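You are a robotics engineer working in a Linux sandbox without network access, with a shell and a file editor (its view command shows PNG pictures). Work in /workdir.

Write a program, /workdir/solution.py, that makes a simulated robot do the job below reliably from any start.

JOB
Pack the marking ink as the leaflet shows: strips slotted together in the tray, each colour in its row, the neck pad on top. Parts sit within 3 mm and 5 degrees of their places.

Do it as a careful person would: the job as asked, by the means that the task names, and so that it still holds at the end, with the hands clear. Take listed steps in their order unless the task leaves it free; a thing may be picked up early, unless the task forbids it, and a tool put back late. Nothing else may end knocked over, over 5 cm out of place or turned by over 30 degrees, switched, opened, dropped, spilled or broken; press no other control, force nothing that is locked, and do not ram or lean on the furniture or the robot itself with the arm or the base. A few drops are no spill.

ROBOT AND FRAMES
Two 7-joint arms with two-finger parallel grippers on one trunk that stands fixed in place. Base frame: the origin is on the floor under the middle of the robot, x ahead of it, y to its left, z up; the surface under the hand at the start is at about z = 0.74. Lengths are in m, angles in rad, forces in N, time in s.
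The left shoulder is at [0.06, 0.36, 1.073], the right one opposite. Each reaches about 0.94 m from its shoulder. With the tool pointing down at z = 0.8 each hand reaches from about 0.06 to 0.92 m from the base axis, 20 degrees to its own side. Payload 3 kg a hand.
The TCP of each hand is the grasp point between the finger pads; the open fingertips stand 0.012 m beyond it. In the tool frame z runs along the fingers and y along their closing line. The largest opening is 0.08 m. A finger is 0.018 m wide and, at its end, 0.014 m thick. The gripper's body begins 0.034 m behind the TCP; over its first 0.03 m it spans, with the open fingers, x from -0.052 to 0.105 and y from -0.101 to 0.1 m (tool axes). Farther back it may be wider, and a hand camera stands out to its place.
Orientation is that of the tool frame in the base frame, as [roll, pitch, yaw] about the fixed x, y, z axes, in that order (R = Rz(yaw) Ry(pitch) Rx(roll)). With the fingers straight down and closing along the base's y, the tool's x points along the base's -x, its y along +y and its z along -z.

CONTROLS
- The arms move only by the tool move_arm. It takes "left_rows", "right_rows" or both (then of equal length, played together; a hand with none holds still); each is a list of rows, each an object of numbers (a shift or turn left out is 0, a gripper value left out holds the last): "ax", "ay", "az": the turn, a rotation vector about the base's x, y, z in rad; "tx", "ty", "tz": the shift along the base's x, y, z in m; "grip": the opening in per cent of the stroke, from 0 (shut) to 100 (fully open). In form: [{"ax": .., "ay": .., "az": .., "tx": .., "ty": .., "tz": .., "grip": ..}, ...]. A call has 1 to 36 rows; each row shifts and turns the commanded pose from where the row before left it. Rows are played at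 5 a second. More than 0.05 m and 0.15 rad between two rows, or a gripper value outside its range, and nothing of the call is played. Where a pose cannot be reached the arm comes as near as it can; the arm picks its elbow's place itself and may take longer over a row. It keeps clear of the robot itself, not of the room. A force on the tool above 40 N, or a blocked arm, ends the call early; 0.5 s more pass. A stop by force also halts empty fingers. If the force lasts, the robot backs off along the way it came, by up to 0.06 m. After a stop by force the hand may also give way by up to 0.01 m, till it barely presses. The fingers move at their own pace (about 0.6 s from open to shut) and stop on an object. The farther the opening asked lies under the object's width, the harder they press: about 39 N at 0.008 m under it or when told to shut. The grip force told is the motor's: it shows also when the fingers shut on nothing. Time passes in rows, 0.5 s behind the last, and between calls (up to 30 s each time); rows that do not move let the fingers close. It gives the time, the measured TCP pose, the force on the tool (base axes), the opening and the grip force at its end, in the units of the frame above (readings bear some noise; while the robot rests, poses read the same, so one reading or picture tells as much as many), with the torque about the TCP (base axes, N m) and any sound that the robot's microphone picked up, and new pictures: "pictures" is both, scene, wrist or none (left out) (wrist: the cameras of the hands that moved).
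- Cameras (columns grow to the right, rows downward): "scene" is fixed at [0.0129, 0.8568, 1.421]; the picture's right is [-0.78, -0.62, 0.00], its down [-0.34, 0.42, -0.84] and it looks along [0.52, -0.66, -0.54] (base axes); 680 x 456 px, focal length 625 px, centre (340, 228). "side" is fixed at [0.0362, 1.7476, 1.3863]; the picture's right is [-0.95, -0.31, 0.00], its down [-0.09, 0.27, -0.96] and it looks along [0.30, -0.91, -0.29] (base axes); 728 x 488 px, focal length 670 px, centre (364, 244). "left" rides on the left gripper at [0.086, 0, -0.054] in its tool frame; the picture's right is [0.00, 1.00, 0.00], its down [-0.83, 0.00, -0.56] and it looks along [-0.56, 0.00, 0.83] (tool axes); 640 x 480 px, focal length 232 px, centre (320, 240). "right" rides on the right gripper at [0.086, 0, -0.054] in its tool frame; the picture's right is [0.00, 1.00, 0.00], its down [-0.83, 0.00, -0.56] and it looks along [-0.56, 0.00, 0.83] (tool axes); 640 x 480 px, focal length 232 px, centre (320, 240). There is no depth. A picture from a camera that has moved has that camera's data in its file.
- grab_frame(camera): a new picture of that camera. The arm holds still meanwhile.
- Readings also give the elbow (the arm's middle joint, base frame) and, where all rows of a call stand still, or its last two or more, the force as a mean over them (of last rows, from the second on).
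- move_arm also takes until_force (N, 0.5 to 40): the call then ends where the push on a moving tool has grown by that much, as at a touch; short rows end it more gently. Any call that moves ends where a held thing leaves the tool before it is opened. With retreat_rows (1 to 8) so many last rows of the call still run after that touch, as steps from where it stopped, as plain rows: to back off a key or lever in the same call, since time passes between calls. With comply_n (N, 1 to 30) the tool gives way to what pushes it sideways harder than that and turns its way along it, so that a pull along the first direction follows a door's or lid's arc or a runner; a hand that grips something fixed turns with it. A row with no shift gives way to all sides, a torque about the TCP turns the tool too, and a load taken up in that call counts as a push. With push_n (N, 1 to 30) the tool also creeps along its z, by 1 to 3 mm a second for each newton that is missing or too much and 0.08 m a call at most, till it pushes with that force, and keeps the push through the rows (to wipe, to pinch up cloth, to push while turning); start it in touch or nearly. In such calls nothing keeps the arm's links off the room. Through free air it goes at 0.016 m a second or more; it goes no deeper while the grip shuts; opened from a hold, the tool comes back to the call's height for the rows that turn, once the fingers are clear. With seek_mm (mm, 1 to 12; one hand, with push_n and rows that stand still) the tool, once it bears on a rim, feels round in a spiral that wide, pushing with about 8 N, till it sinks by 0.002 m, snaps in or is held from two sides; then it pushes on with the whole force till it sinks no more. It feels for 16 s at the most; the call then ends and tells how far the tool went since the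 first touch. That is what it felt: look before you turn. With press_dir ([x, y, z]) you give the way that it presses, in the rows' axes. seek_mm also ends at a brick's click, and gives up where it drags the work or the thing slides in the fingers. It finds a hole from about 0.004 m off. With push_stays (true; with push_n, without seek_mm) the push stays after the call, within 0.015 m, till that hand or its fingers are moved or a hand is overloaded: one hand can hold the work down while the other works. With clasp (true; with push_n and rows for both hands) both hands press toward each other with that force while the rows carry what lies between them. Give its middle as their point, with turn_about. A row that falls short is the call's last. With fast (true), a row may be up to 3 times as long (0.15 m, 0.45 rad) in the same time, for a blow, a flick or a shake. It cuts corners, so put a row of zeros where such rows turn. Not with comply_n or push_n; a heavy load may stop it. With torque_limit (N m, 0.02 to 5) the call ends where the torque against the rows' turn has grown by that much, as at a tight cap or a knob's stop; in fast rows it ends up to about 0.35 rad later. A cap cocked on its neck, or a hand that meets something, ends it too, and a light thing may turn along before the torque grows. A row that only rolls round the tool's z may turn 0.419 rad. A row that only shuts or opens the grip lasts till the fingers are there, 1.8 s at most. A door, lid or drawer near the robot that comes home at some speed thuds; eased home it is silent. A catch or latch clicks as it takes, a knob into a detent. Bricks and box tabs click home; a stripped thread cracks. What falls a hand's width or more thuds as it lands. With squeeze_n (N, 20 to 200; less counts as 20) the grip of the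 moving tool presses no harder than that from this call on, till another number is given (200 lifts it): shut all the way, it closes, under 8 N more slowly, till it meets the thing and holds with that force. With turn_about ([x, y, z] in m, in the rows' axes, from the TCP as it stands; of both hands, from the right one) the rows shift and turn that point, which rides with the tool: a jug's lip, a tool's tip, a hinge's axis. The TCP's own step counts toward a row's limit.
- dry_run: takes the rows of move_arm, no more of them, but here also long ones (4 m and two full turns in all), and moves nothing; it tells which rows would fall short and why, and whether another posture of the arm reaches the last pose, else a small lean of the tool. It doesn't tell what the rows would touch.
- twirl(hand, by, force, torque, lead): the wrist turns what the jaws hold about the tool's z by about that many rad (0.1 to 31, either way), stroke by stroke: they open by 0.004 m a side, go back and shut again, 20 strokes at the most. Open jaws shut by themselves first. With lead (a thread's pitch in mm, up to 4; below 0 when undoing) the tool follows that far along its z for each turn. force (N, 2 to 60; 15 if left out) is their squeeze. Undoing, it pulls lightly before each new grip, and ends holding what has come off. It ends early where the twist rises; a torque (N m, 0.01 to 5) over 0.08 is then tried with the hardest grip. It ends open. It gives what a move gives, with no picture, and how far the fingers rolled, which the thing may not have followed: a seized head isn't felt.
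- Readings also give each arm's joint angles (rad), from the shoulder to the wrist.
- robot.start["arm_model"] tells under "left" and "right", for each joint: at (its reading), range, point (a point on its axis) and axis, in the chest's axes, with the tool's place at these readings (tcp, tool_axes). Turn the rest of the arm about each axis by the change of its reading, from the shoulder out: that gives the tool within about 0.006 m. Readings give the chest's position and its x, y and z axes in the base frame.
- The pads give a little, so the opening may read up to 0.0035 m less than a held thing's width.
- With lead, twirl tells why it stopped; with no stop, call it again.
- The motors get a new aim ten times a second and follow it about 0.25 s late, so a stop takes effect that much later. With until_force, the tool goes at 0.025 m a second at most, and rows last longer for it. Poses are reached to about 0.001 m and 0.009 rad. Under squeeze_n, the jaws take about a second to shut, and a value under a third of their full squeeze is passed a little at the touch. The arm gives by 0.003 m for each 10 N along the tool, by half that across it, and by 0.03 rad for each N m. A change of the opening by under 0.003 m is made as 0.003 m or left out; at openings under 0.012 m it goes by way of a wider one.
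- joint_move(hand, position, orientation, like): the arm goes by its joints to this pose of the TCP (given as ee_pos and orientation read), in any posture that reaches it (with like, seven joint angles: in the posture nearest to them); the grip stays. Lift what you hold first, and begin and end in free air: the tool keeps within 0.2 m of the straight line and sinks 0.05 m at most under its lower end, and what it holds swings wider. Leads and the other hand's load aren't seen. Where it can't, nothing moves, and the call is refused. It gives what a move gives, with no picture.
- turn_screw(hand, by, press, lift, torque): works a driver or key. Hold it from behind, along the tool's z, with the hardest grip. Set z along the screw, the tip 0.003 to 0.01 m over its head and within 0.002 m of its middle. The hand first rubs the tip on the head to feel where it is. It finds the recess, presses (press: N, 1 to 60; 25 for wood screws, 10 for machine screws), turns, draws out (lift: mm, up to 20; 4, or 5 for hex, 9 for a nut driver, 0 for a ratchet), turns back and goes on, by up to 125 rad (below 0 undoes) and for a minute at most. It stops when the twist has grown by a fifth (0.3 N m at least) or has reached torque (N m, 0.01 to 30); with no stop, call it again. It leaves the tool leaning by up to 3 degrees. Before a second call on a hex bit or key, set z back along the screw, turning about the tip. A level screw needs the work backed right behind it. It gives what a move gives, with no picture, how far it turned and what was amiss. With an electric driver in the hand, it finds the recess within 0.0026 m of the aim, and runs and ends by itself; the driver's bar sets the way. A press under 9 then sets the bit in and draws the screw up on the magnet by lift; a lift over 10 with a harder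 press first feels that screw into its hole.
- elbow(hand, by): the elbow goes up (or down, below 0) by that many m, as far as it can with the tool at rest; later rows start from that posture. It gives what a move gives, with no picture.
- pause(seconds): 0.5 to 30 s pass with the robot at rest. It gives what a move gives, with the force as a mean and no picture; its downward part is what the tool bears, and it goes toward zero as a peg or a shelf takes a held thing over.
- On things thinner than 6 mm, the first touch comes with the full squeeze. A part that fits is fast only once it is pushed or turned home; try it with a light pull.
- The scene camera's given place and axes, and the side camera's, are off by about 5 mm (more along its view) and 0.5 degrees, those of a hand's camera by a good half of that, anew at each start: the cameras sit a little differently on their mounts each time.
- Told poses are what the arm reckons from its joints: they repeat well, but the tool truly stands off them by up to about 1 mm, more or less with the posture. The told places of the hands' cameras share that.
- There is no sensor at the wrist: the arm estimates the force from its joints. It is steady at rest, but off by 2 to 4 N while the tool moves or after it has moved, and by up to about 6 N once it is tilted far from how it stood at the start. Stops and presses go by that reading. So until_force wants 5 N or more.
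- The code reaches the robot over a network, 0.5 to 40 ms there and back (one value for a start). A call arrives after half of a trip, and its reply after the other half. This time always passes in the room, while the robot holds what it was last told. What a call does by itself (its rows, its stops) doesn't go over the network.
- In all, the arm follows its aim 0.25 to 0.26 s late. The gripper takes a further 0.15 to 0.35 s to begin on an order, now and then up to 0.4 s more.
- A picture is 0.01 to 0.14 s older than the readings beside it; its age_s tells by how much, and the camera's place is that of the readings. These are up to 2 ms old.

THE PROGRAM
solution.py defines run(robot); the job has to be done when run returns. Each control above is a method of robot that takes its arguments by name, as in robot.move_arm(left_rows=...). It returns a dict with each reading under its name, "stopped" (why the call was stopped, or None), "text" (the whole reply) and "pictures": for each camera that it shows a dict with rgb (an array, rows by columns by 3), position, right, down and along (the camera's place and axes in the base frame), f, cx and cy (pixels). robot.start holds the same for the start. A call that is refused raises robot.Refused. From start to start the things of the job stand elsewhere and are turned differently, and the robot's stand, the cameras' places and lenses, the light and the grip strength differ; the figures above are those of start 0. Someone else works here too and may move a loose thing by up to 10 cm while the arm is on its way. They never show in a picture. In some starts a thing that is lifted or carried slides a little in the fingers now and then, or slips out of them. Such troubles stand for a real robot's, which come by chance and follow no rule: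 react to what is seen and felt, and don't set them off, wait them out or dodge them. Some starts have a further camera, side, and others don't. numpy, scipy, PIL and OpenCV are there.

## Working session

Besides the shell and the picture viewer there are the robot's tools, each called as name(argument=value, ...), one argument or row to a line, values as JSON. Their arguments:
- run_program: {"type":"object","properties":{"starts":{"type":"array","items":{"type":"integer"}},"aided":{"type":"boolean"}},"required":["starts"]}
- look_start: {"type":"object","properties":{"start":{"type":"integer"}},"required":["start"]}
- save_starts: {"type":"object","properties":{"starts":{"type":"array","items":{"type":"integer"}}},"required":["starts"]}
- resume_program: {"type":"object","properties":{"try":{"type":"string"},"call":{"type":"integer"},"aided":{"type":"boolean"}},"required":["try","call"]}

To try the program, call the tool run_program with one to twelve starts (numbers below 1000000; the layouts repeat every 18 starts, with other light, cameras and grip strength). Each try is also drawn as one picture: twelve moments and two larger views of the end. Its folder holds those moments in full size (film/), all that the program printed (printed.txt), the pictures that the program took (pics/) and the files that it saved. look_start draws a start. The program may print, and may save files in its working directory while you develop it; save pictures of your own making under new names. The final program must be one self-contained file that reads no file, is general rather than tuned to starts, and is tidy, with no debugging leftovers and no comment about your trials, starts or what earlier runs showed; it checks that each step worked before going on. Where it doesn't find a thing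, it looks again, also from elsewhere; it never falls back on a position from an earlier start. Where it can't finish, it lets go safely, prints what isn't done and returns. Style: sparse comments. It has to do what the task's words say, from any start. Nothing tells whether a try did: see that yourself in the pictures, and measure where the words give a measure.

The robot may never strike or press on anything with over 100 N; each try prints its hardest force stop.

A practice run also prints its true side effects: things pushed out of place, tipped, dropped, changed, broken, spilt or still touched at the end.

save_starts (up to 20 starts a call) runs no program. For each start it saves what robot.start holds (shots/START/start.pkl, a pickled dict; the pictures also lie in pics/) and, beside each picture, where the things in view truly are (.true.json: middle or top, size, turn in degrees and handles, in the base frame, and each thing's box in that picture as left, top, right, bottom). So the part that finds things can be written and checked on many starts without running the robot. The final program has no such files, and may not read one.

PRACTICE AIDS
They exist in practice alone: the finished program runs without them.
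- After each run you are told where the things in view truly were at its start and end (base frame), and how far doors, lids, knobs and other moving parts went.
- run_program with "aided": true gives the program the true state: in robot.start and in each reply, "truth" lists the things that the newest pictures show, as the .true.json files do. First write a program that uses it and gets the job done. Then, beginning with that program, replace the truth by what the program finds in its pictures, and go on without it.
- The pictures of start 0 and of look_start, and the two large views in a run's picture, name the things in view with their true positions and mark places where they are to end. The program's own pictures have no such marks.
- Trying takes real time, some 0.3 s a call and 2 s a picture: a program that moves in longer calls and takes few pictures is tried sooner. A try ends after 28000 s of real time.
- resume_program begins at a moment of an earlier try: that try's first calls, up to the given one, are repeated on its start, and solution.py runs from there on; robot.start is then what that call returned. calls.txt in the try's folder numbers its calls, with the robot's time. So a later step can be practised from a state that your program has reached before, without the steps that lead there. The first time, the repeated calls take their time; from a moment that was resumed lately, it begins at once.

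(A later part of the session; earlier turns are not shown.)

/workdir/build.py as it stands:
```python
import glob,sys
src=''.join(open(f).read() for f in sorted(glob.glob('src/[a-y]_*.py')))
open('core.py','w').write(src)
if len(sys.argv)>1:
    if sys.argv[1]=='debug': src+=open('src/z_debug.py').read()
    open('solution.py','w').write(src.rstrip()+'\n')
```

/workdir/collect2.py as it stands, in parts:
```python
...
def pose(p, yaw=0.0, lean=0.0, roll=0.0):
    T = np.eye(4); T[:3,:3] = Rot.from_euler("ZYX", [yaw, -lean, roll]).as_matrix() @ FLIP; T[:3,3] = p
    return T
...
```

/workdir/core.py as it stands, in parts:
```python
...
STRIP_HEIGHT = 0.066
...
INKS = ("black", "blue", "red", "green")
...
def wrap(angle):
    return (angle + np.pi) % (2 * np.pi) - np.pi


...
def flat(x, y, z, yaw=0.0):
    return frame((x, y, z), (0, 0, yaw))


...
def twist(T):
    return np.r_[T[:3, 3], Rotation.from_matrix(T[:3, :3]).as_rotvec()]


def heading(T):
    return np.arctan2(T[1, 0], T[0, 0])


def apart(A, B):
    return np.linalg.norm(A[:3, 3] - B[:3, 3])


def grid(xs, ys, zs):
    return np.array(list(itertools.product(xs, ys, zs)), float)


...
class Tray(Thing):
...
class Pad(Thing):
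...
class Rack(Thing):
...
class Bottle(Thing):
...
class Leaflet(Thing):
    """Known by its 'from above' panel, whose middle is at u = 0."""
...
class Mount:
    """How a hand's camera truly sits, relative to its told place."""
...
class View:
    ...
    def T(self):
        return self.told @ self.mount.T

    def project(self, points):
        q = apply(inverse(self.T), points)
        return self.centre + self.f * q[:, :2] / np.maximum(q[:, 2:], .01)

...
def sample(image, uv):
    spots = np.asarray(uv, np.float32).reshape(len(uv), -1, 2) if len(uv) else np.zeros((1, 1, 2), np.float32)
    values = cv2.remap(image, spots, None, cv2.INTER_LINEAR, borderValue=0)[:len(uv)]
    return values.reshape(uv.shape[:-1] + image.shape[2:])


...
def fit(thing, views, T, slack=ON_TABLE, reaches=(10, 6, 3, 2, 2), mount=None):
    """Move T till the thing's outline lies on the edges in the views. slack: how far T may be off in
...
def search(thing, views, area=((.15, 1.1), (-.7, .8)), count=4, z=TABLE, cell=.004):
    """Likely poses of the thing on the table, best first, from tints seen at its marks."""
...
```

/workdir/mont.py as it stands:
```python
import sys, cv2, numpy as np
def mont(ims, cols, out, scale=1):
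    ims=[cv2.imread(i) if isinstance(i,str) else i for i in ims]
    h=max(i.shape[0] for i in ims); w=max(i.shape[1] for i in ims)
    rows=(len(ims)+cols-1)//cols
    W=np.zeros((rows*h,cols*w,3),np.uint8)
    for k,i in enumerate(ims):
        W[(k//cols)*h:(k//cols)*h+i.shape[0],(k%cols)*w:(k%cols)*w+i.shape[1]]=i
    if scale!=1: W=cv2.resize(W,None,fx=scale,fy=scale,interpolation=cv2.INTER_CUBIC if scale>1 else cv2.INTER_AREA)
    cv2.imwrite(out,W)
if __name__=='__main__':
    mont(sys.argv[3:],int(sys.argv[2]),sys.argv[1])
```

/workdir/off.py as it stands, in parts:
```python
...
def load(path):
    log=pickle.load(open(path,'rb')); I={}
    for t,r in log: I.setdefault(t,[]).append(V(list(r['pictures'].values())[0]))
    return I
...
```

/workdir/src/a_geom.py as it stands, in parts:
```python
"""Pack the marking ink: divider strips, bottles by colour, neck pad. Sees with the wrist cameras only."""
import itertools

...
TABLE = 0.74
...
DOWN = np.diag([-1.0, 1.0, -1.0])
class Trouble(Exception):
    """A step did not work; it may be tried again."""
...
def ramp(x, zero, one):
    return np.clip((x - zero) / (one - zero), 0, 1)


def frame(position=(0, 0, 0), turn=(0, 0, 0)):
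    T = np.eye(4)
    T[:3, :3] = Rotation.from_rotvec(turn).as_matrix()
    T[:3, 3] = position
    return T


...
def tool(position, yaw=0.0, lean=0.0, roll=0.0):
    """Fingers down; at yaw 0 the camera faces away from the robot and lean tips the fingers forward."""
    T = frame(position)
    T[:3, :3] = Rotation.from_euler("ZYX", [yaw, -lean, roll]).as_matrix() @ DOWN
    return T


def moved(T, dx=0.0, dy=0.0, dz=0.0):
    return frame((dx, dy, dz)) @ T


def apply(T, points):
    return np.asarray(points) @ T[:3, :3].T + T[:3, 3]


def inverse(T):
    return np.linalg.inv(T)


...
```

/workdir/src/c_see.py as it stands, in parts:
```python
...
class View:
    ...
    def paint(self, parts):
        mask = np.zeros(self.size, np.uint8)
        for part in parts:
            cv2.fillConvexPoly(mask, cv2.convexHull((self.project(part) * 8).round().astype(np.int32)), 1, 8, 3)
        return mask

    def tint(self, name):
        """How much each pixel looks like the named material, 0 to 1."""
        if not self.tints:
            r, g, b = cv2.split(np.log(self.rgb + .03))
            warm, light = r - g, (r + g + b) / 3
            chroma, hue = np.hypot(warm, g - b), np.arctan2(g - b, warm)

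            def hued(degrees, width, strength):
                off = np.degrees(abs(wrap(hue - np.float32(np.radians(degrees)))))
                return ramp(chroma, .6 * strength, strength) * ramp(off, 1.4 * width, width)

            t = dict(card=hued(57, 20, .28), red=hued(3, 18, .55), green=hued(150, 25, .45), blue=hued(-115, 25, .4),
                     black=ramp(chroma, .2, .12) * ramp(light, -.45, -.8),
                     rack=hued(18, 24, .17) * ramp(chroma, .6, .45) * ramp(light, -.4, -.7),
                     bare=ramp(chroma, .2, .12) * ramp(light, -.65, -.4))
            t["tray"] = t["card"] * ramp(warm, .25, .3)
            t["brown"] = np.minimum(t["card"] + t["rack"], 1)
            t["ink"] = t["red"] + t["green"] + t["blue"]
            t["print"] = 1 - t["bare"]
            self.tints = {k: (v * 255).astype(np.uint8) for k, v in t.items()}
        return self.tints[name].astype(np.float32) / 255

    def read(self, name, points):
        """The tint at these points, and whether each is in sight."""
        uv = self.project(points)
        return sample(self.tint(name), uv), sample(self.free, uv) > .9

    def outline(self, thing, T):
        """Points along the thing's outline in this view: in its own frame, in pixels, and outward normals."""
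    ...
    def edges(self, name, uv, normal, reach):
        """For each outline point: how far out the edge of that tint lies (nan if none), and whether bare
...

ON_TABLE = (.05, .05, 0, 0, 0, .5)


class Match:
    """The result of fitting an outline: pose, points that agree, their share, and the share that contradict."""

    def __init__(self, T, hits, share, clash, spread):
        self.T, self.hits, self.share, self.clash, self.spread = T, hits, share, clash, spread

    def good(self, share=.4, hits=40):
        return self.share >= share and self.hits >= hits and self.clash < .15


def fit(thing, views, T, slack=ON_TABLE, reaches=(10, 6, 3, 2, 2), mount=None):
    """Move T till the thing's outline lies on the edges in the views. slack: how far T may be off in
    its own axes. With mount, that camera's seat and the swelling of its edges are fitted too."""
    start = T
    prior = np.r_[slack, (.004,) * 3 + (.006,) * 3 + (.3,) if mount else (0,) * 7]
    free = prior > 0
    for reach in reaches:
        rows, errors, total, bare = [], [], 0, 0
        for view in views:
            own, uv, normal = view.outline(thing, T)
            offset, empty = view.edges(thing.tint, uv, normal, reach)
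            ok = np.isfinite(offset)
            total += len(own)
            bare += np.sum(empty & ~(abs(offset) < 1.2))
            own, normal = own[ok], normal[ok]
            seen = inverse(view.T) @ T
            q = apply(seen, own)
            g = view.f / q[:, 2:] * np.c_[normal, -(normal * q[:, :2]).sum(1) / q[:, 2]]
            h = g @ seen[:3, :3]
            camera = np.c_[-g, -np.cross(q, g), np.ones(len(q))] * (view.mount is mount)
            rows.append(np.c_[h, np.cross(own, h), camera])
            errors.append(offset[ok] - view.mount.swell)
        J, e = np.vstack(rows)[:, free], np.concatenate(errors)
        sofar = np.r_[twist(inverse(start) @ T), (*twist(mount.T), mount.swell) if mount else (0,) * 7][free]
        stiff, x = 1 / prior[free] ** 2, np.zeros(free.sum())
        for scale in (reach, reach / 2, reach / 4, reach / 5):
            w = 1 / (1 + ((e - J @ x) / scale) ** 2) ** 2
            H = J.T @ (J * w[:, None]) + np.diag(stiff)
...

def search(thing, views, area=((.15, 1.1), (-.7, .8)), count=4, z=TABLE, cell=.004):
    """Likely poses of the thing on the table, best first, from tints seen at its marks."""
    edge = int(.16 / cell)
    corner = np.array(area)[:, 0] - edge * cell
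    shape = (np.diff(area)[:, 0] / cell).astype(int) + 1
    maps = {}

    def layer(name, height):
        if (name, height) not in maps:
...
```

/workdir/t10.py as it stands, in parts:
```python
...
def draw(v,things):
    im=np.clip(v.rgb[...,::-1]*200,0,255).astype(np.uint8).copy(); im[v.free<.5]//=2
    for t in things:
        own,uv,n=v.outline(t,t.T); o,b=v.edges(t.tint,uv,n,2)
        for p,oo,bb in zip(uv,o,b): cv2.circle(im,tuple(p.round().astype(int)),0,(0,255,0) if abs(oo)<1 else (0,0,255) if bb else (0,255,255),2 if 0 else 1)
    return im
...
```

View /workdir/v/a.png

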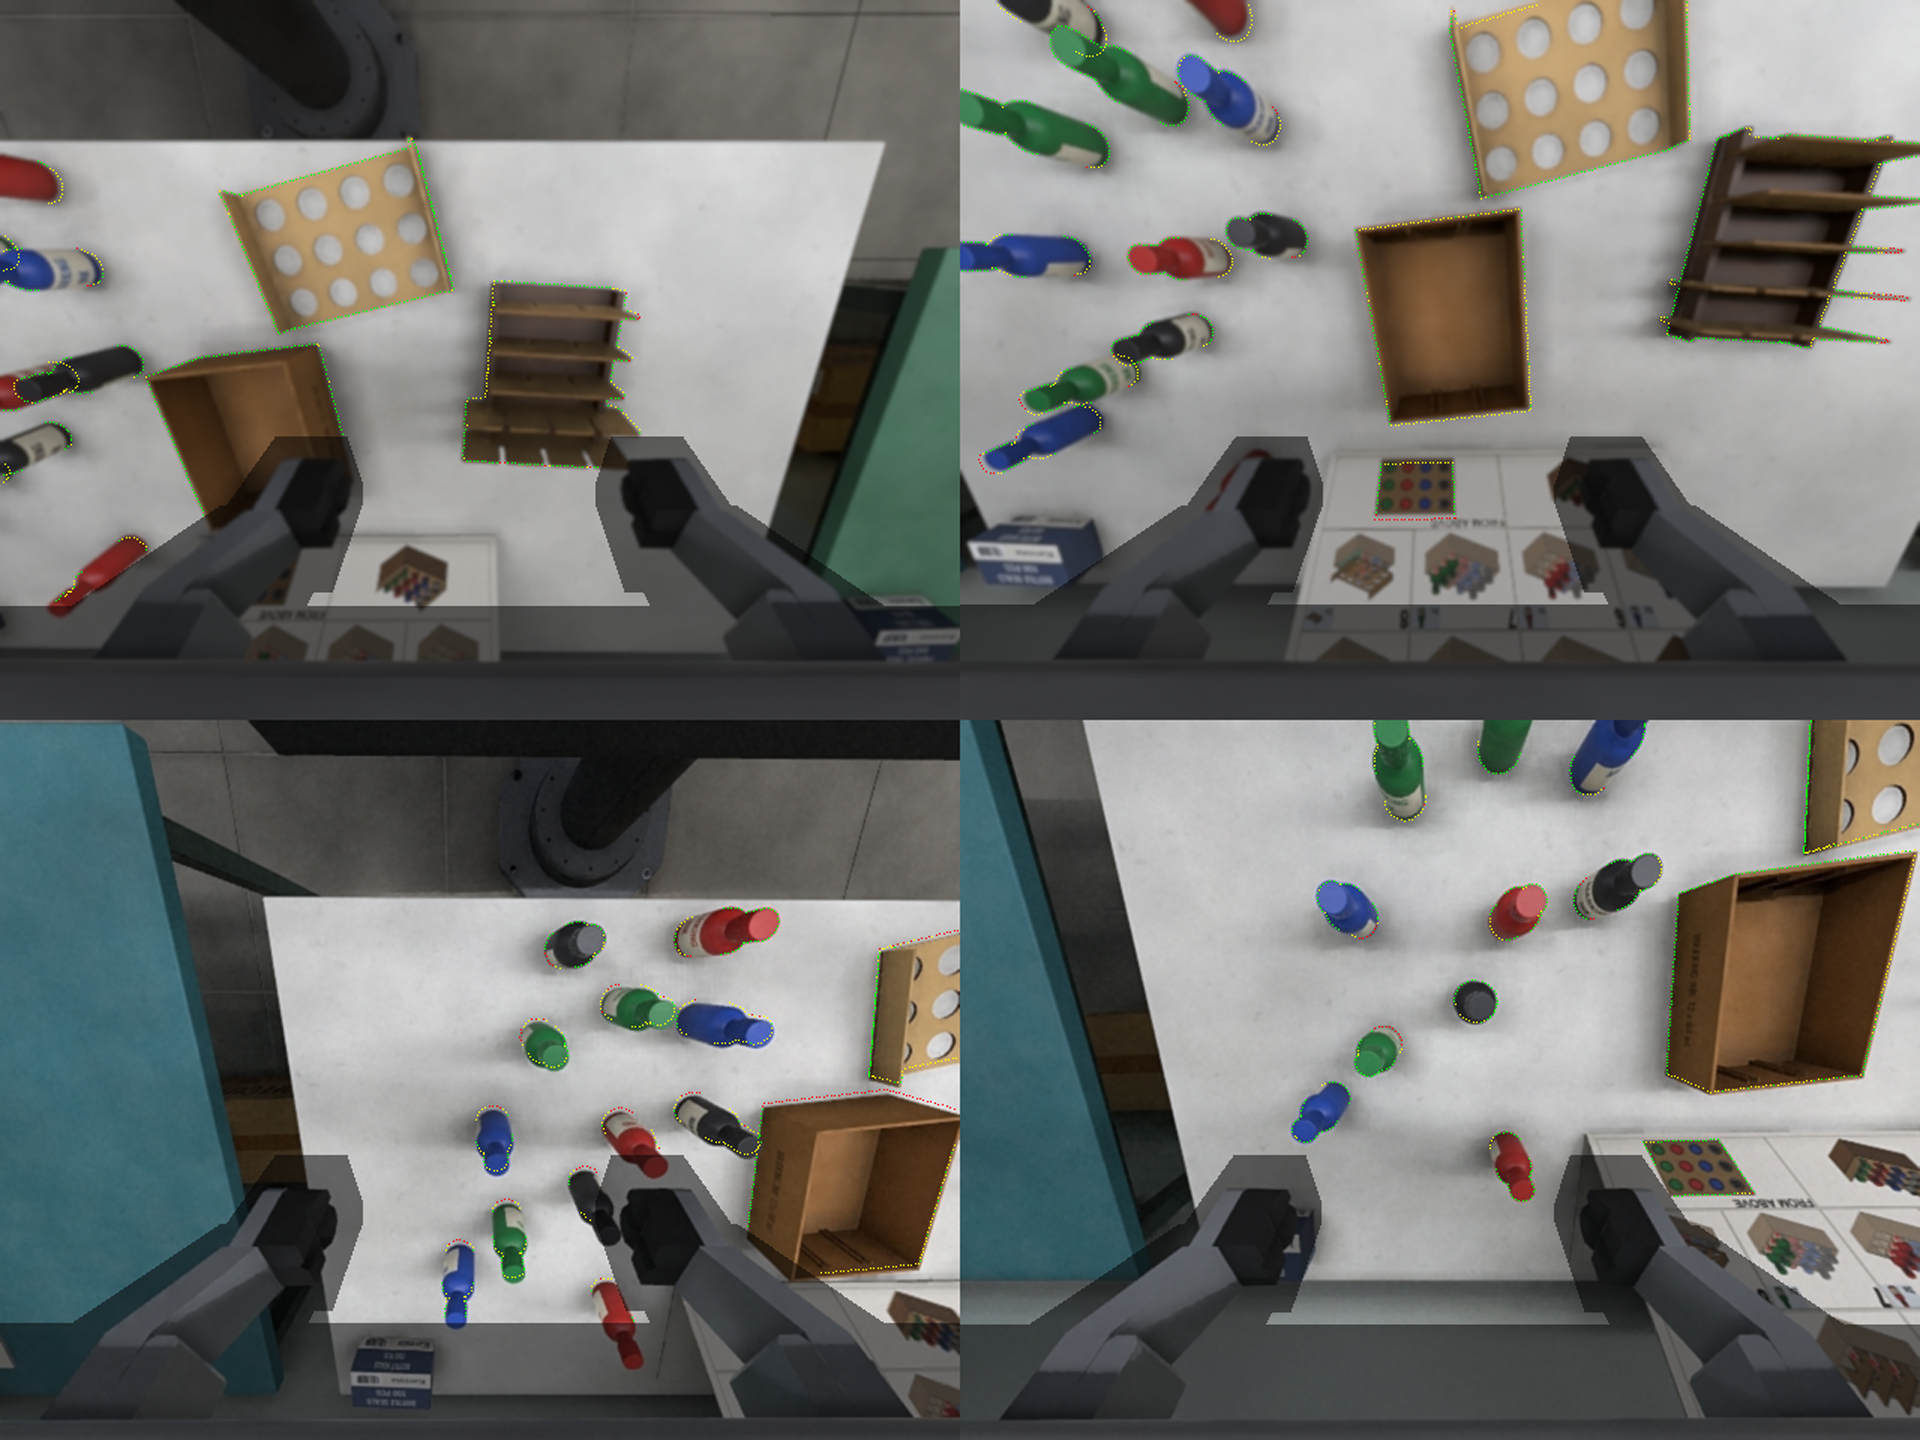

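```bash
cd /workdir; cat > t11.py <<'E'
import pickle,sys,time,cv2,numpy as np
from core import *
from t10 import draw
from mont import mont
np.set_printoptions(precision=1,suppress=True,linewidth=200)
for s in map(int,sys.argv[1:]):
    log,tr=pickle.load(open(f'runs/005_start{s}/log.pkl','rb')); M={'left':Mount(),'right':Mount()}
    V=[(tag,a,View(pic,M[a],T,w)) for tag,a,pic,T,w in log]
    sv=[v for tag,a,v in V if tag=='survey']; things=[]
    tray=Tray(); T0=search(tray,sv,count=1)[0]; tt=tr[0][0]; line=f'{s} '
    for h in M:
        vs=[v for tag,a,v in V if a==h and tag in('cal',)]
        m=fit(tray,vs,T0,(.05,.05,.001,0,0,.5),(16,12,8,5,3,2,2,2),M[h])
        line+=f"{h[0]} {twist(M[h].T)*1000} sw{M[h].swell:.2f} s{m.share:.2f} c{m.clash:.2f} e{(m.T[:3,3]-tt['centre']+[0,0,.035])*1000} {np.degrees(wrap(2*(heading(m.T)-np.radians(tt['yaw'])))/2):.2f} "
        per=[fit(tray,[v],m.T,reaches=(3,2)) for v in vs]; line+=f"pv{max(apart(p.T,m.T) for p in per)*1000:.1f} | "
    print(line); line='   '
    allv=[v for tag,a,v in V]
    for th in (Tray(),Rack(),Pad(),Leaflet()):
        ms=[fit(th,sv,T) for T in search(th,sv,count=2)]
        line+=th.name[:5]+' '+' '.join(f'[s{m.share:.2f} c{m.clash:.2f}]' for m in ms)+' '
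        if ms: th.T=ms[0].T; things.append(th)
        if isinstance(th,Rack):
            st=[np.array(t['centre']) for t in tr[0] if 'strip' in t['name']]
            line+=str(np.mean([min(((th.T@s_.T)[:2,3]-c[:2] for c in st),key=np.linalg.norm) for s_ in th.slots],0)*1000)+' '
        if isinstance(th,Leaflet): line+=f'{th.T[0,3]:.3f},{th.T[1,3]:.3f},{np.degrees(heading(th.T)):.0f}'
    print(line); line='   '
    for ink in INKS:
        th=Bottle(ink); ms=[fit(th,sv,T,(.05,.05,0,0,0,0),(5,3,2)) for T in search(th,sv,count=6)]
        ms.sort(key=lambda m:-(m.share-m.clash)*m.hits**.3)
        tb=[np.array(t['centre'][:2]) for t in tr[0] if ink in t['name']]
        e=[min(np.linalg.norm(m.T[:2,3]-c) for m in ms[:3])*1000 for c in tb]
        line+=f"{ink} e{max(e):.1f} min s{min(m.share for m in ms[:3]):.2f} c{max(m.clash for m in ms[:3]):.2f} h{min(m.hits for m in ms[:3])} next "+(f's{ms[3].share:.2f} c{ms[3].clash:.2f} h{ms[3].hits}' if len(ms)>3 else '')+' | '
        things+=[Bottle(ink,m.T) for m in ms[:3]]
    print(line)
    mont([draw(v,things) for v in sv],2,f'v/s{s}.png',1.5)
E
python t11.py 18 19 20 21 22 23 > v/o1.txt & python t11.py 24 25 26 27 28 29 > v/o2.txt; wait; cat v/o1.txt v/o2.txt
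```

```text
18 l [-1.4  1.2  2.3 -6.6 -3.2  0.7] sw-0.26 s0.96 c0.00 e[-0.6 -0.4 -0.1] -0.08 pv0.2 | r [-0.3  1.4  7.   3.8  4.8 -2.9] sw0.06 s0.93 c0.00 e[0.3 0.1 0.5] -0.11 pv0.4 | 
   tray [s0.91 c0.00] [s0.41 c0.34] strip [s0.75 c0.07] [s0.35 c0.56] [-0.3  0.1] neck  [s0.73 c0.01] [s0.30 c0.50] leafl [s0.98 c0.02] [s0.21 c0.71] 0.793,0.109,1
   black e1.0 min s0.54 c0.16 h38 next s0.25 c0.53 h14 | blue e0.9 min s0.76 c0.07 h114 next s0.12 c0.79 h16 | red e1.1 min s0.65 c0.02 h60 next s0.12 c0.78 h11 | green e1.0 min s0.68 c0.11 h101 next s0.11 c0.72 h7 | 
19 l [ 0.1 -1.8 -3.3 -3.7  2.5 -7.6] sw-0.01 s0.95 c0.00 e[-0.3 -0.4 -0.2] 0.08 pv0.2 | r [ 3.9 -0.5  3.  -0.3  0.4 -1.8] sw-0.33 s0.91 c0.00 e[-0.8 -0.5  0.4] -0.24 pv0.2 | 
   tray [s0.94 c0.00] [s0.94 c0.00] strip [s0.84 c0.00] [s0.36 c0.56] [-1. -0.] neck  [s0.83 c0.00] [s0.41 c0.45] leafl [s0.86 c0.05] [s0.20 c0.73] 0.664,0.114,-7
   black e1.2 min s0.74 c0.16 h109 next s0.27 c0.57 h37 | blue e1.2 min s0.64 c0.24 h55 next s0.17 c0.72 h21 | red e0.9 min s0.41 c0.19 h25 next s0.16 c0.74 h9 | green e0.6 min s0.71 c0.13 h32 next s0.02 c0.00 h1 | 
20 l [ 2.5 -2.9 -4.5 -4.4  1.8  3.7] sw-0.02 s0.98 c0.00 e[-0.1  0.3 -0.2] 0.25 pv0.1 | r [-1.3  0.6 -1.3 -4.   4.4  0.6] sw-0.45 s0.96 c0.00 e[-1.  -0.8 -0.4] 0.32 pv0.2 | 
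   tray [s0.82 c0.00] [s0.43 c0.28] strip [s0.86 c0.01] [s0.34 c0.58] [0.9 0. ] neck  [s0.64 c0.04] [s0.33 c0.44] leafl [s0.90 c0.02] [s0.38 c0.42] 0.909,0.054,2
   black e1.1 min s0.70 c0.15 h97 next s0.09 c0.00 h5 | blue e2.2 min s0.68 c0.15 h27 next s0.18 c0.10 h9 | red e0.6 min s0.66 c0.03 h37 next s0.21 c0.68 h10 | green e1.2 min s0.74 c0.04 h76 next s0.00 c0.00 h0 | 
21 l [ 0.5 -0.9  5.7 -5.   1.7  2.1] sw-0.27 s0.92 c0.00 e[ 0.2  0.6 -0.1] 0.25 pv0.4 | r [ 0.1  2.8 -1.   0.9 -1.5 -2.8] sw-0.27 s0.96 c0.00 e[0.1 0.6 0.4] 0.31 pv0.5 | 
   tray [s0.85 c0.00] [s0.54 c0.19] strip [s0.86 c0.01] [s0.33 c0.40] [ 0.7 -0.6] neck  [s0.64 c0.01] [s0.27 c0.62] leafl [s1.00 c0.00] [s0.36 c0.55] 0.859,-0.069,-3
   black e1.0 min s0.59 c0.11 h57 next s0.13 c0.00 h9 | blue e1.2 min s0.51 c0.24 h68 next s0.13 c0.70 h13 | red e1.2 min s0.56 c0.10 h53 next s0.11 c0.79 h5 | green e0.5 min s0.52 c0.16 h64 next s0.13 c0.00 h5 | 
22 l [-2.7 -0.2  1.5  5.1  1.8  0.4] sw-0.13 s0.99 c0.00 e[0.4 0.2 0.1] 0.47 pv0.2 | r [ 1.9 -1.   4.   2.   2.4  3.9] sw-0.21 s0.98 c0.00 e[ 0.2  0.2 -0.1] 0.33 pv0.5 | 
   tray [s0.97 c0.00] [s0.97 c0.00] strip [s0.77 c0.02] [s0.41 c0.52] [0.1 0.1] neck  [s0.82 c0.00] [s0.41 c0.49] leafl [s0.87 c0.01] [s0.28 c0.62] 0.739,-0.074,-4
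   black e0.8 min s0.79 c0.06 h103 next s0.08 c0.55 h5 | blue e0.7 min s0.65 c0.07 h85 next s0.20 c0.53 h28 | red e1.4 min s0.72 c0.05 h42 next s0.04 c0.93 h3 | green e1.1 min s0.65 c0.14 h30 next s0.21 c0.00 h12 | 
23 l [0.3 0.2 0.9 7.8 2.2 1.1] sw-0.08 s1.00 c0.00 e[-0.1 -0.4  0.2] 0.38 pv0.2 | r [ 0.9  3.6 -5.2  1.7 -0.2  2. ] sw-0.36 s0.96 c0.01 e[ 0.9 -1.4 -0.1] 0.34 pv0.3 | 
   tray [s0.90 c0.00] [s0.90 c0.00] strip [s0.80 c0.01] [s0.33 c0.43] [ 1.  -0.6] neck  [s0.71 c0.01] [s0.24 c0.52] leafl [s0.93 c0.01] [s0.21 c0.72] 0.851,-0.094,3
   black e1.4 min s0.83 c0.08 h81 next s0.09 c0.70 h3 | blue e1.6 min s0.71 c0.11 h86 next s0.14 c0.70 h20 | red e1.8 min s0.65 c0.17 h66 next s0.06 c0.92 h6 | green e1.4 min s0.68 c0.10 h46 next s0.00 c0.00 h0 | 
24 l [ 1.3  3.  -4.6 -1.5 -6.6  0.2] sw-0.29 s0.97 c0.00 e[1.6 0.1 0.4] -0.53 pv0.2 | r [ 1.9 -0.8  0.4 -4.  -1.8 -0.1] sw-0.27 s0.93 c0.00 e[ 0.1 -1.4 -0.2] -0.75 pv0.5 | 
   tray [s0.82 c0.00] [s0.45 c0.32] strip [s0.68 c0.02] [s0.29 c0.58] [ 2.5 -0.9] neck  [s0.71 c0.01] [s0.31 c0.32] leafl [s0.90 c0.01] [s0.91 c0.01] 0.797,-0.062,3
   black e1.9 min s0.60 c0.16 h82 next s0.06 c0.25 h3 | blue e1.8 min s0.67 c0.05 h63 next s0.03 c0.95 h4 | red e2.0 min s0.60 c0.14 h37 next s0.12 c0.83 h7 | green e0.4 min s0.68 c0.20 h28 next s0.20 c0.00 h12 | 
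25 l [-3.9  1.3  1.  -0.8 -4.1  4.1] sw-0.25 s0.96 c0.00 e[ 0.  -1.2  0.9] -0.71 pv0.3 | r [ 1.3  0.9 -3.1 -2.2  1.1  5.2] sw-0.25 s0.95 c0.00 e[-1.   0.6 -0.8] -0.61 pv0.2 | 
   tray [s0.67 c0.00] [s0.31 c0.36] strip [s0.84 c0.05] [s0.38 c0.56] [ 1.4 -0.7] neck  [s0.74 c0.01] [s0.32 c0.51] leafl [s0.87 c0.03] [s0.87 c0.03] 0.749,0.097,5
   black e3.4 min s0.57 c0.09 h63 next s0.14 c0.73 h9 | blue e2.2 min s0.53 c0.04 h46 next s0.40 c0.04 h25 | red e2.7 min s0.54 c0.19 h78 next s0.10 c0.85 h9 | green e1.3 min s0.53 c0.05 h35 next s0.08 c0.77 h5 | 
26 l [ 2.6  0.3 -2.2  6.1  1.1  0.6] sw-0.29 s0.96 c0.00 e[-0.1  0.3  0.1] 0.30 pv0.3 | r [ 1.5  1.6 -1.5  4.   7.   4. ] sw0.02 s0.97 c0.00 e[-0.5  0.1 -0.1] 0.00 pv0.2 | 
   tray [s0.80 c0.00] [s0.80 c0.00] strip [s0.58 c0.01] [s0.35 c0.52] [-0.8  0.7] neck  [s0.76 c0.00] [s0.36 c0.29] leafl [s0.98 c0.02] [s0.98 c0.02] 0.712,0.120,-0
   black e2.3 min s0.50 c0.02 h70 next s0.12 c0.65 h7 | blue e1.5 min s0.49 c0.09 h45 next s0.07 c0.89 h7 | red e1.5 min s0.53 c0.03 h68 next s0.28 c0.20 h36 | green e1.7 min s0.61 c0.01 h64 next s0.15 c0.00 h6 | 
27 l [-0.  -1.1 -0.2  1.   1.1 -7.3] sw0.09 s0.97 c0.00 e[-0.5  1.  -0.3] 0.66 pv0.3 | r [ 1.8  0.4 -0.1 -3.2 -6.6  2.8] sw-0.29 s0.93 c0.00 e[-0.5  1.5  0.3] 0.40 pv0.2 | 
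   tray [s0.81 c0.00] [s0.81 c0.00] strip [s0.89 c0.00] [s0.51 c0.34] [-1.4  1.8] neck  [s0.73 c0.01] [s0.33 c0.53] leafl [s0.92 c0.02] [s0.30 c0.61] 0.680,0.110,-4
   black e1.8 min s0.72 c0.09 h88 next s0.12 c0.60 h6 | blue e1.9 min s0.44 c0.19 h28 next s0.30 c0.49 h21 | red e2.2 min s0.72 c0.15 h73 next s0.13 c0.73 h17 | green e1.4 min s0.61 c0.06 h36 next s0.00 c0.00 h0 | 
28 l [ 0.  -0.5 -1.8 -1.9 -6.8 -0.6] sw0.01 s0.99 c0.00 e[ 0.  -0.8 -0.1] -0.34 pv0.2 | r [ 2.1 -2.5 -1.4 -3.3  3.4  1.2] sw-0.65 s0.93 c0.01 e[-0.7 -1.5 -0.3] -0.28 pv0.6 | 
   tray [s0.97 c0.00] [s0.55 c0.32] strip [s0.93 c0.01] [s0.20 c0.74] [-0.5 -1.1] neck  [s0.74 c0.02] [s0.29 c0.56] leafl [s0.97 c0.02] [s0.97 c0.02] 0.951,0.024,4
   black e2.3 min s0.60 c0.08 h44 next s0.10 c0.50 h9 | blue e2.9 min s0.59 c0.11 h59 next s0.22 c0.59 h24 | red e1.0 min s0.74 c0.06 h73 next s0.10 c0.84 h10 | green e1.4 min s0.66 c0.07 h42 next s0.00 c0.00 h0 | 
29 l [-1.4 -1.5  1.6 -4.1 -3.5 -1.7] sw-0.12 s0.96 c0.00 e[ 0.1 -0.2  0.5] 0.36 pv0.2 | r [-1.3  3.8  5.5 -2.1 -1.   3. ] sw-0.08 s0.93 c0.00 e[-0.7  0.4  0.7] 0.38 pv0.2 | 
   tray [s0.71 c0.01] [s0.31 c0.36] strip [s0.73 c0.03] [s0.26 c0.66] [ 0.1 -0. ] neck  [s0.76 c0.01] [s0.31 c0.45] leafl [s0.87 c0.02] [s0.87 c0.02] 0.778,0.196,3
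   black e1.2 min s0.76 c0.07 h91 next s0.16 c0.65 h9 | blue e1.5 min s0.60 c0.08 h46 next s0.08 c0.88 h9 | red e1.2 min s0.65 c0.07 h100 next s0.16 c0.72 h22 | green e0.7 min s0.63 c0.02 h40 next s0.14 c0.65 h9 | 
```

```bash
cd /workdir; python - <<'E'
s=open('src/c_see.py').read()
old=s[s.index("ON_TABLE = "):s.index("def search(")]
new='''ON_TABLE = (.05, .05, 0, 0, 0, .5)


class Match:
    """A fitted pose; hits: outline points that agree; share: their part of those in sight; clash: the
    part that lies over bare table instead; spread: what a pixel of error means for the pose."""

    def __init__(self, T, hits, total, bare, spread):
        self.T, self.hits, self.total, self.spread = T, hits, total, spread
        self.share, self.clash = hits / max(total, 1), bare / max(hits + bare, 1)

    @property
    def good(self):
        return self.hits >= 20 and self.share > .35 and self.clash < .27 and self.share - self.clash > .2

    @property
    def merit(self):
        return (self.share - self.clash) * self.hits ** .3


def fit(thing, views, T, slack=ON_TABLE, about=None, reaches=(10, 6, 3, 2, 2), mount=None):
    """Move T till the thing's outline lies on the edges in the views. slack: how far it may be off, along
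    and round the axes of about. With mount, that camera's seat and the swell of its edges are fitted too."""
    start = F = frame(T[:3, 3]) if about is None else about
    link = inverse(F) @ T
    prior = np.r_[slack, (.004,) * 3 + (.006,) * 3 + (.3,) if mount else (0,) * 7]
    free = prior > 0
    for reach in reaches:
        rows, errors, total, bare = [], [], 0, 0
        for view in views:
            own, uv, normal = view.outline(thing, F @ link)
            offset, empty = view.edges(thing.tint, uv, normal, reach)
            ok = np.isfinite(offset)
            total += len(own)
            bare += np.sum(empty & ~(abs(offset) < 1.2))
            p, normal = apply(link, own[ok]), normal[ok]
            seen = inverse(view.T) @ F
            q = apply(seen, p)
            g = view.f / q[:, 2:] * np.c_[normal, -(normal * q[:, :2]).sum(1) / q[:, 2]]
            h = g @ seen[:3, :3]
            camera = np.c_[-g, -np.cross(q, g), np.ones(len(q))] * (view.mount is mount)
            rows.append(np.c_[h, np.cross(p, h), camera])
            errors.append(offset[ok] - view.mount.swell)
        J, e = np.vstack(rows)[:, free], np.concatenate(errors)
        sofar = np.r_[twist(inverse(start) @ F), (*twist(mount.T), mount.swell) if mount else (0,) * 7][free]
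        stiff, x = 1 / prior[free] ** 2, np.zeros(free.sum())
        for scale in (reach, reach / 2, reach / 4, reach / 5):
            w = 1 / (1 + ((e - J @ x) / scale) ** 2) ** 2
            H = J.T @ (J * w[:, None]) + np.diag(stiff)
            x = np.linalg.solve(H, J.T @ (w * e) - stiff * sofar)
        step = np.zeros(13)
        step[free] = x
        F = F @ frame(step[:3], step[3:6])
        if mount:
            mount.T = mount.T @ frame(step[6:9], step[9:12])
            mount.swell += step[12]
    spread = np.zeros(13)
    spread[free] = np.sqrt(np.diag(np.linalg.inv(H)))
    return Match(F @ link, int(np.sum(abs(e - J @ x) < .9)), total, bare, spread[:6])


'''
s=s.replace(old,new)
s=s.replace('''    def tint(self, name):''','''    def behind(self, parts):
        """The same view without the pixels that these parts cover."""
        other = copy.copy(self)
        other.free = self.free * (1 - cv2.dilate(self.paint(parts), np.ones((9, 9), np.uint8)))
        return other

    def tint(self, name):''')
s=s.replace("self.tints = {k: (v * 255).astype(np.uint8) for k, v in t.items()}\n        return self.tints[name].astype(np.float32) / 255","self.tints.update(t)\n        return self.tints[name]")
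open('src/c_see.py','w').write(s)
s=open('src/a_geom.py').read().replace("import itertools","import copy\nimport itertools")
s=s.replace("at yaw 0 the camera faces away from the robot and lean tips the fingers forward","at yaw 0 the camera is on the robot's side, and lean tips the fingers away from it")
open('src/a_geom.py','w').write(s)
E
cat > src/d_hand.py <<'E'
# ---------------------------------------------------------------- the hands

def hand_boxes(opening):
    """Middles and half sizes of boxes round the hand in the tool frame: the body first, then the fingers."""
    boxes = [((-.052, -.101, -.064), (.105, .101, -.034)), ((-.07, -.11, -.3), (.12, .11, -.064))]
    for side in (-1, 1):
        for thick, back, tip in ((.014, -.012, .012), (.02, -.024, -.012), (.03, -.034, -.024)):
            boxes.append(((-.009, side * opening / 2, back), (.009, side * (opening / 2 + thick), tip)))
    boxes = np.array(boxes)
    return boxes.mean(1), abs(boxes[:, 1] - boxes[:, 0]) / 2


def clearance(T, opening, points, fingers=True):
    """Least distance between the hand at T and the points or the table."""
    middle, half = (a if fingers else a[:2] for a in hand_boxes(opening))
    least = np.min(apply(T, middle)[:, 2] - half @ abs(T[2, :3])) - TABLE
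    points = points[np.linalg.norm(points - apply(T, [0, 0, -.1]), axis=1) < .28]
    if len(points):
        out = abs((points - T[:3, 3]) @ T[:3, :3] - middle[:, None]) - half[:, None]
        least = min(least, np.min(np.linalg.norm(np.maximum(out, 0), axis=2) + np.minimum(out.max(2), 0)))
    return least


class Hand:
    def __init__(self, robot, name):
        self.robot, self.name = robot, name
        self.side = 1 if name == "left" else -1
        self.shoulder = np.array([.06, .36 * self.side, 1.073])
        self.rest = tool((.33, .5 * self.side, 1.12))
        self.mount = Mount()
        self.reply = robot.start
        self.aim = self.T
        self.load = self.grasp = None

    @property
    def T(self):
        T = frame(self.reply[self.name + "_ee_pos"])
        T[:3, :3] = Rotation.from_euler("xyz", self.reply[self.name + "_orientation"]).as_matrix()
        return T

    @property
    def opening(self):
        return self.reply[self.name + "_grip_width"]

    def bearing(self, position):
        return np.arctan2(position[1] - self.shoulder[1], position[0] - self.shoulder[0])

    def coordinates(self, T):
        """Position, yaw, lean and roll, with the yaw unwrapped about the middle of the last joint's range."""
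        yaw, pitch, roll = Rotation.from_matrix(T[:3, :3] @ DOWN).as_euler("ZYX")
        middle = self.bearing(T[:3, 3]) - self.side * np.pi / 4
        return np.r_[T[:3, 3], middle + wrap(yaw - middle), -pitch, roll]

    def stretch(self, T):
        """Distance from the shoulder to the wrist's centre."""
        z = T[:3, 2]
        back = self.shoulder - (T[:3, 3] - .207 * z)
        across = back - (back @ z) * z
        return np.linalg.norm(back - .088 * across / max(np.linalg.norm(across), 1e-6))

    def strain(self, T):
        """How awkward the pose is for the arm; inf if it is out of reach."""
        stretch = self.stretch(T)
        turn = wrap(heading(T @ np.diag([-1, 1, -1, 1])) - self.bearing(T[:3, 3]) + self.side * np.pi / 4)
        if stretch > .711 or abs(turn) > 2.65:
            return np.inf
        return (1.5 * ramp(stretch, .66, .711) ** 2 + 2 * ramp(stretch, .3, .15) + ramp(abs(turn), 2.1, 2.65)
                + .08 * abs(turn - self.side * np.pi / 4))

    def between(self, A, B, shift=.04, turn=.13):
        a, b = self.coordinates(A), self.coordinates(B)
        count = int(max(np.linalg.norm((b - a)[:3]) / shift, np.linalg.norm((b - a)[3:]) * 1.1 / turn)) + 1
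        return [tool(c[:3], *c[3:]) for c in np.linspace(a, b, count + 1)[1:]]

    @staticmethod
    def rows(poses):
        keys = ("tx", "ty", "tz", "ax", "ay", "az")
        return [dict(zip(keys, map(float, np.r_[B[:3, 3] - A[:3, 3], twist(B @ inverse(A))[3:]])))
                for A, B in zip(poses, poses[1:])]

    def reaches(self, goals):
        poses = [self.aim]
        for goal in goals:
            poses += self.between(poses[-1], goal, .4, .8)
        try:
            return "every row is in reach" in self.robot.dry_run(**{self.name + "_rows": self.rows(poses)})["text"]
        except self.robot.Refused:
            return False

    def send(self, rows, **options):
        self.reply = self.robot.move_arm(**{self.name + "_rows": rows}, **options)

    def go(self, *goals, opening=None, look=False):
        """Move through free air, halting for a row at each goal."""
        poses = [self.aim]
        for goal in goals:
            poses += self.between(poses[-1], goal) + [goal]
        rows = self.rows(poses)
        if opening is not None:
            rows[max(len(rows) - 5, 0)]["grip"] = opening / .0008
        for first in range(0, len(rows), 36):
            last = look and first + 36 >= len(rows)
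            self.send(rows[first:first + 36], **({"pictures": "wrist"} if last else {}))
            if self.reply["stopped"]:
                self.aim = self.T
                raise Trouble(self.reply["stopped"])
        off = twist(inverse(goals[-1]) @ self.T)
        if np.linalg.norm(off[:3]) > .004 or np.linalg.norm(off[3:]) > .03:
            self.aim = self.T
            raise Trouble("the arm fell short")
        self.aim = goals[-1] @ frame(.2 * off[:3], .2 * off[3:])
        return self.view() if look else None

    def feel(self, goal, force=8, look=False):
        """Move straight and slowly till something is touched; gives the distance that was left."""
        start, way = self.aim[:3, 3], goal[:3, 3] - self.aim[:3, 3]
        rows = self.rows([self.aim] + self.between(self.aim, goal) + [goal])
        self.send(rows, until_force=force, **({"pictures": "wrist"} if look else {}))
        self.aim = goal
        if not self.reply["stopped"]:
            return 0.0
        if "row's line" not in self.reply["stopped"]:
            self.aim = self.T
            raise Trouble(self.reply["stopped"])
        left = way * (1 - (self.T[:3, 3] - start) @ way / (way @ way))
        self.aim = moved(goal, *-left)
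        return np.linalg.norm(left)

    def grip(self, opening):
        self.send([{"grip": opening / .0008}])

    def view(self):
        pictures = self.reply.get("pictures") or {}
        if self.name not in pictures or self.reply is self.robot.start:
            pictures = self.robot.grab_frame(camera=self.name)["pictures"]
        return View(pictures[self.name], self.mount, self.T, self.opening)


E
python build.py; python - <<'E'
import pickle,numpy as np
from core import *
d=pickle.load(open('/workdir/shots/0/start.pkl','rb'))
print(d.keys())
for side in ('left',):
    for j in d['arm_model'][side]['joints'] if 'joints' in d['arm_model'][side] else d['arm_model'][side]: print(j if not isinstance(j,str) else (j,d['arm_model'][side][j]))
E
```

```text
dict_keys(['stopped', 'text', 'clock', 'left_ee_pos', 'left_orientation', 'left_contact_force', 'left_wrist_torque', 'left_grip_width', 'left_grip_force', 'left_joint angles', 'left_elbow', 'right_ee_pos', 'right_orientation', 'right_contact_force', 'right_wrist_torque', 'right_grip_width', 'right_grip_force', 'right_joint angles', 'right_elbow', 'chest position', 'chest axes', 'pictures', 'arm_model'])
('at', [0.05219, -0.48398, 0.04136, 2.54783, 0.02164, 1.07844, 0.07889])
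('range', [[-2.86234, 2.86234], [-1.72788, 1.72788], [-2.86234, 2.86234], [0.10472, 3.03687], [-2.86234, 2.86234], [-0.57596, 3.12414], [-3.64774, 2.07694]])
('point', [[0.06, 0.36, 0.0], [0.06, 0.36, 0.0], [-0.0868, 0.3677, 0.2797], [-0.0141, 0.3605, 0.3181], [0.3618, 0.3291, 0.2089], [0.3618, 0.3291, 0.2089], [0.4495, 0.3222, 0.1018]])
('axis', [[0.0, 0.0, -1.0], [0.0521, 0.9986, 0.0], [0.4646, -0.0242, -0.8852], [0.0886, 0.9959, 0.0192], [-0.8781, 0.069, 0.4735], [0.0783, 0.9969, 0.0001], [0.0009, -0.0002, 1.0]])
('slides', [False, False, False, False, False, False, False])
('tcp', [0.4494, 0.3223, 0.0018])
('tool_axes', [[-1.0, -0.0005, 0.0009], [-0.0005, 1.0, 0.0002], [-0.0009, 0.0002, -1.0]])
```

```bash
cd /workdir; cat > t12.py <<'E'
import pickle,sys,time,cv2,numpy as np
from core import *
from t10 import draw
from mont import mont
np.set_printoptions(precision=2,suppress=True,linewidth=200)
for s in (0,4,5,7):
    L=pickle.load(open(f'runs/006_start{s}/log.pkl','rb')); M={'left':Mount(),'right':Mount()}
    V=[(tag,a,View(pic,M[a],T,w),tr) for tag,a,pic,T,w,tr in L]
    def tp(tr):
        t=[t for t in tr if t['name']=='bottle tray'][0]; y=np.radians(t['yaw']); return flat(*t['centre'][:2],TABLE,y if np.sin(y)<0 else y+np.pi)
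    tray=Tray()
    for h in M:
        vs=[(v,tr) for tag,a,v,tr in V if a==h and tag.split()[0] in('after','hover') and any(t['name']=='bottle tray' for t in tr)]
        T0=tp(vs[-1][1]); vs=[v for v,tr in vs if apart(tp(tr),T0)<.0012]
        m=fit(tray,vs,T0,(.05,.05,.001,0,0,.5),None,(16,12,8,5,3,2,2,2),M[h]); print(s,h,len(vs),round(m.share,2),twist(M[h].T)*1000)
    slots=[(flat(0,y,.004),.0915) for y in(-.0235,.0235)]+[(flat(x,0,.004,np.pi/2),.068) for x in(-.047,0,.047)]
    for tag,a,v,tr in V:
        if tag.startswith('after') and 'strip' in tag:
            m=fit(tray,[v],tp(tr)); out=[]
            for S,half in slots:
                xs=np.linspace(-half+.006,half-.006,40)
                best=0
                for d in (-.001,-.0005,0,.0005,.001):
                    l=[sample(v.rgb.mean(2),v.project(apply(m.T@S,grid(xs,[d+o],[STRIP_HEIGHT])))) for o in(-.0035,0,.0035)]
                    ok=sample(v.free,v.project(apply(m.T@S,grid(xs,[0],[STRIP_HEIGHT]))))>.9
                    best=max(best,np.mean((l[1]>1.08*np.maximum(l[0],l[2]))[ok]))
                out.append(best)
            print('  ',tag,round(m.share,2),np.array(out))
E
python t12.py
```

```text
0 left 5 0.96 [-3.16  0.96  0.14  0.18  4.42 -1.74]
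0 right 3 0.91 [-0.15  1.13 -3.16  3.2  -1.57  5.72]
   after long strip 0.97 [0.97 0.08 0.03 0.   0.  ]
   after long strip 1.0 [0.89 1.   0.   0.   0.  ]
   after short strip 0.96 [0.42 0.65 1.   0.   0.  ]
   after short strip 0.97 [0.6  0.85 1.   1.   0.  ]
   after short strip 0.98 [0.75 0.85 1.   1.   1.  ]
4 left 5 0.99 [-5.28  4.64  2.84  0.37  4.92 -2.39]
4 right 19 0.88 [ 0.31  2.53 -3.1  -1.78  6.82  3.47]
   after long strip 0.98 [0.93 0.07 0.05 0.   0.03]
   after long strip 0.99 [0.9  0.9  0.12 0.03 0.07]
   after short strip 0.98 [0.9  0.88 1.   0.05 0.05]
   after short strip 0.99 [0.88 0.88 1.   1.   0.07]
   after short strip 1.0 [0.85 0.85 1.   1.   1.  ]
5 left 6 0.97 [ 0.12  0.16  2.98  5.37 -2.84  0.25]
5 right 20 0.77 [-3.3   0.61  1.99  1.3  -1.98  6.22]
   after long strip 0.99 [0.9  0.05 0.03 0.   0.  ]
   after long strip 0.89 [0.87 0.9  0.05 0.05 0.  ]
   after short strip 0.99 [0.85 0.78 1.   0.   0.  ]
   after short strip 0.99 [0.85 0.57 1.   1.   0.03]
   after short strip 0.99 [0.85 0.85 1.   1.   1.  ]
7 left 7 0.94 [-1.57 -2.39 -2.72 -0.92  1.43 -0.14]
7 right 11 0.71 [-1.12 -0.54  3.28  5.94  2.6   2.03]
   after long strip 0.96 [0.93 0.08 0.03 0.   0.  ]
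   after long strip 0.91 [0.89 0.95 0.   0.   0.  ]
   after short strip 0.97 [0.7  0.42 1.   0.   0.  ]
   after short strip 0.97 [0.65 0.8  1.   1.   0.  ]
   after short strip 0.96 [0.82 0.85 1.   1.   1.  ]
```

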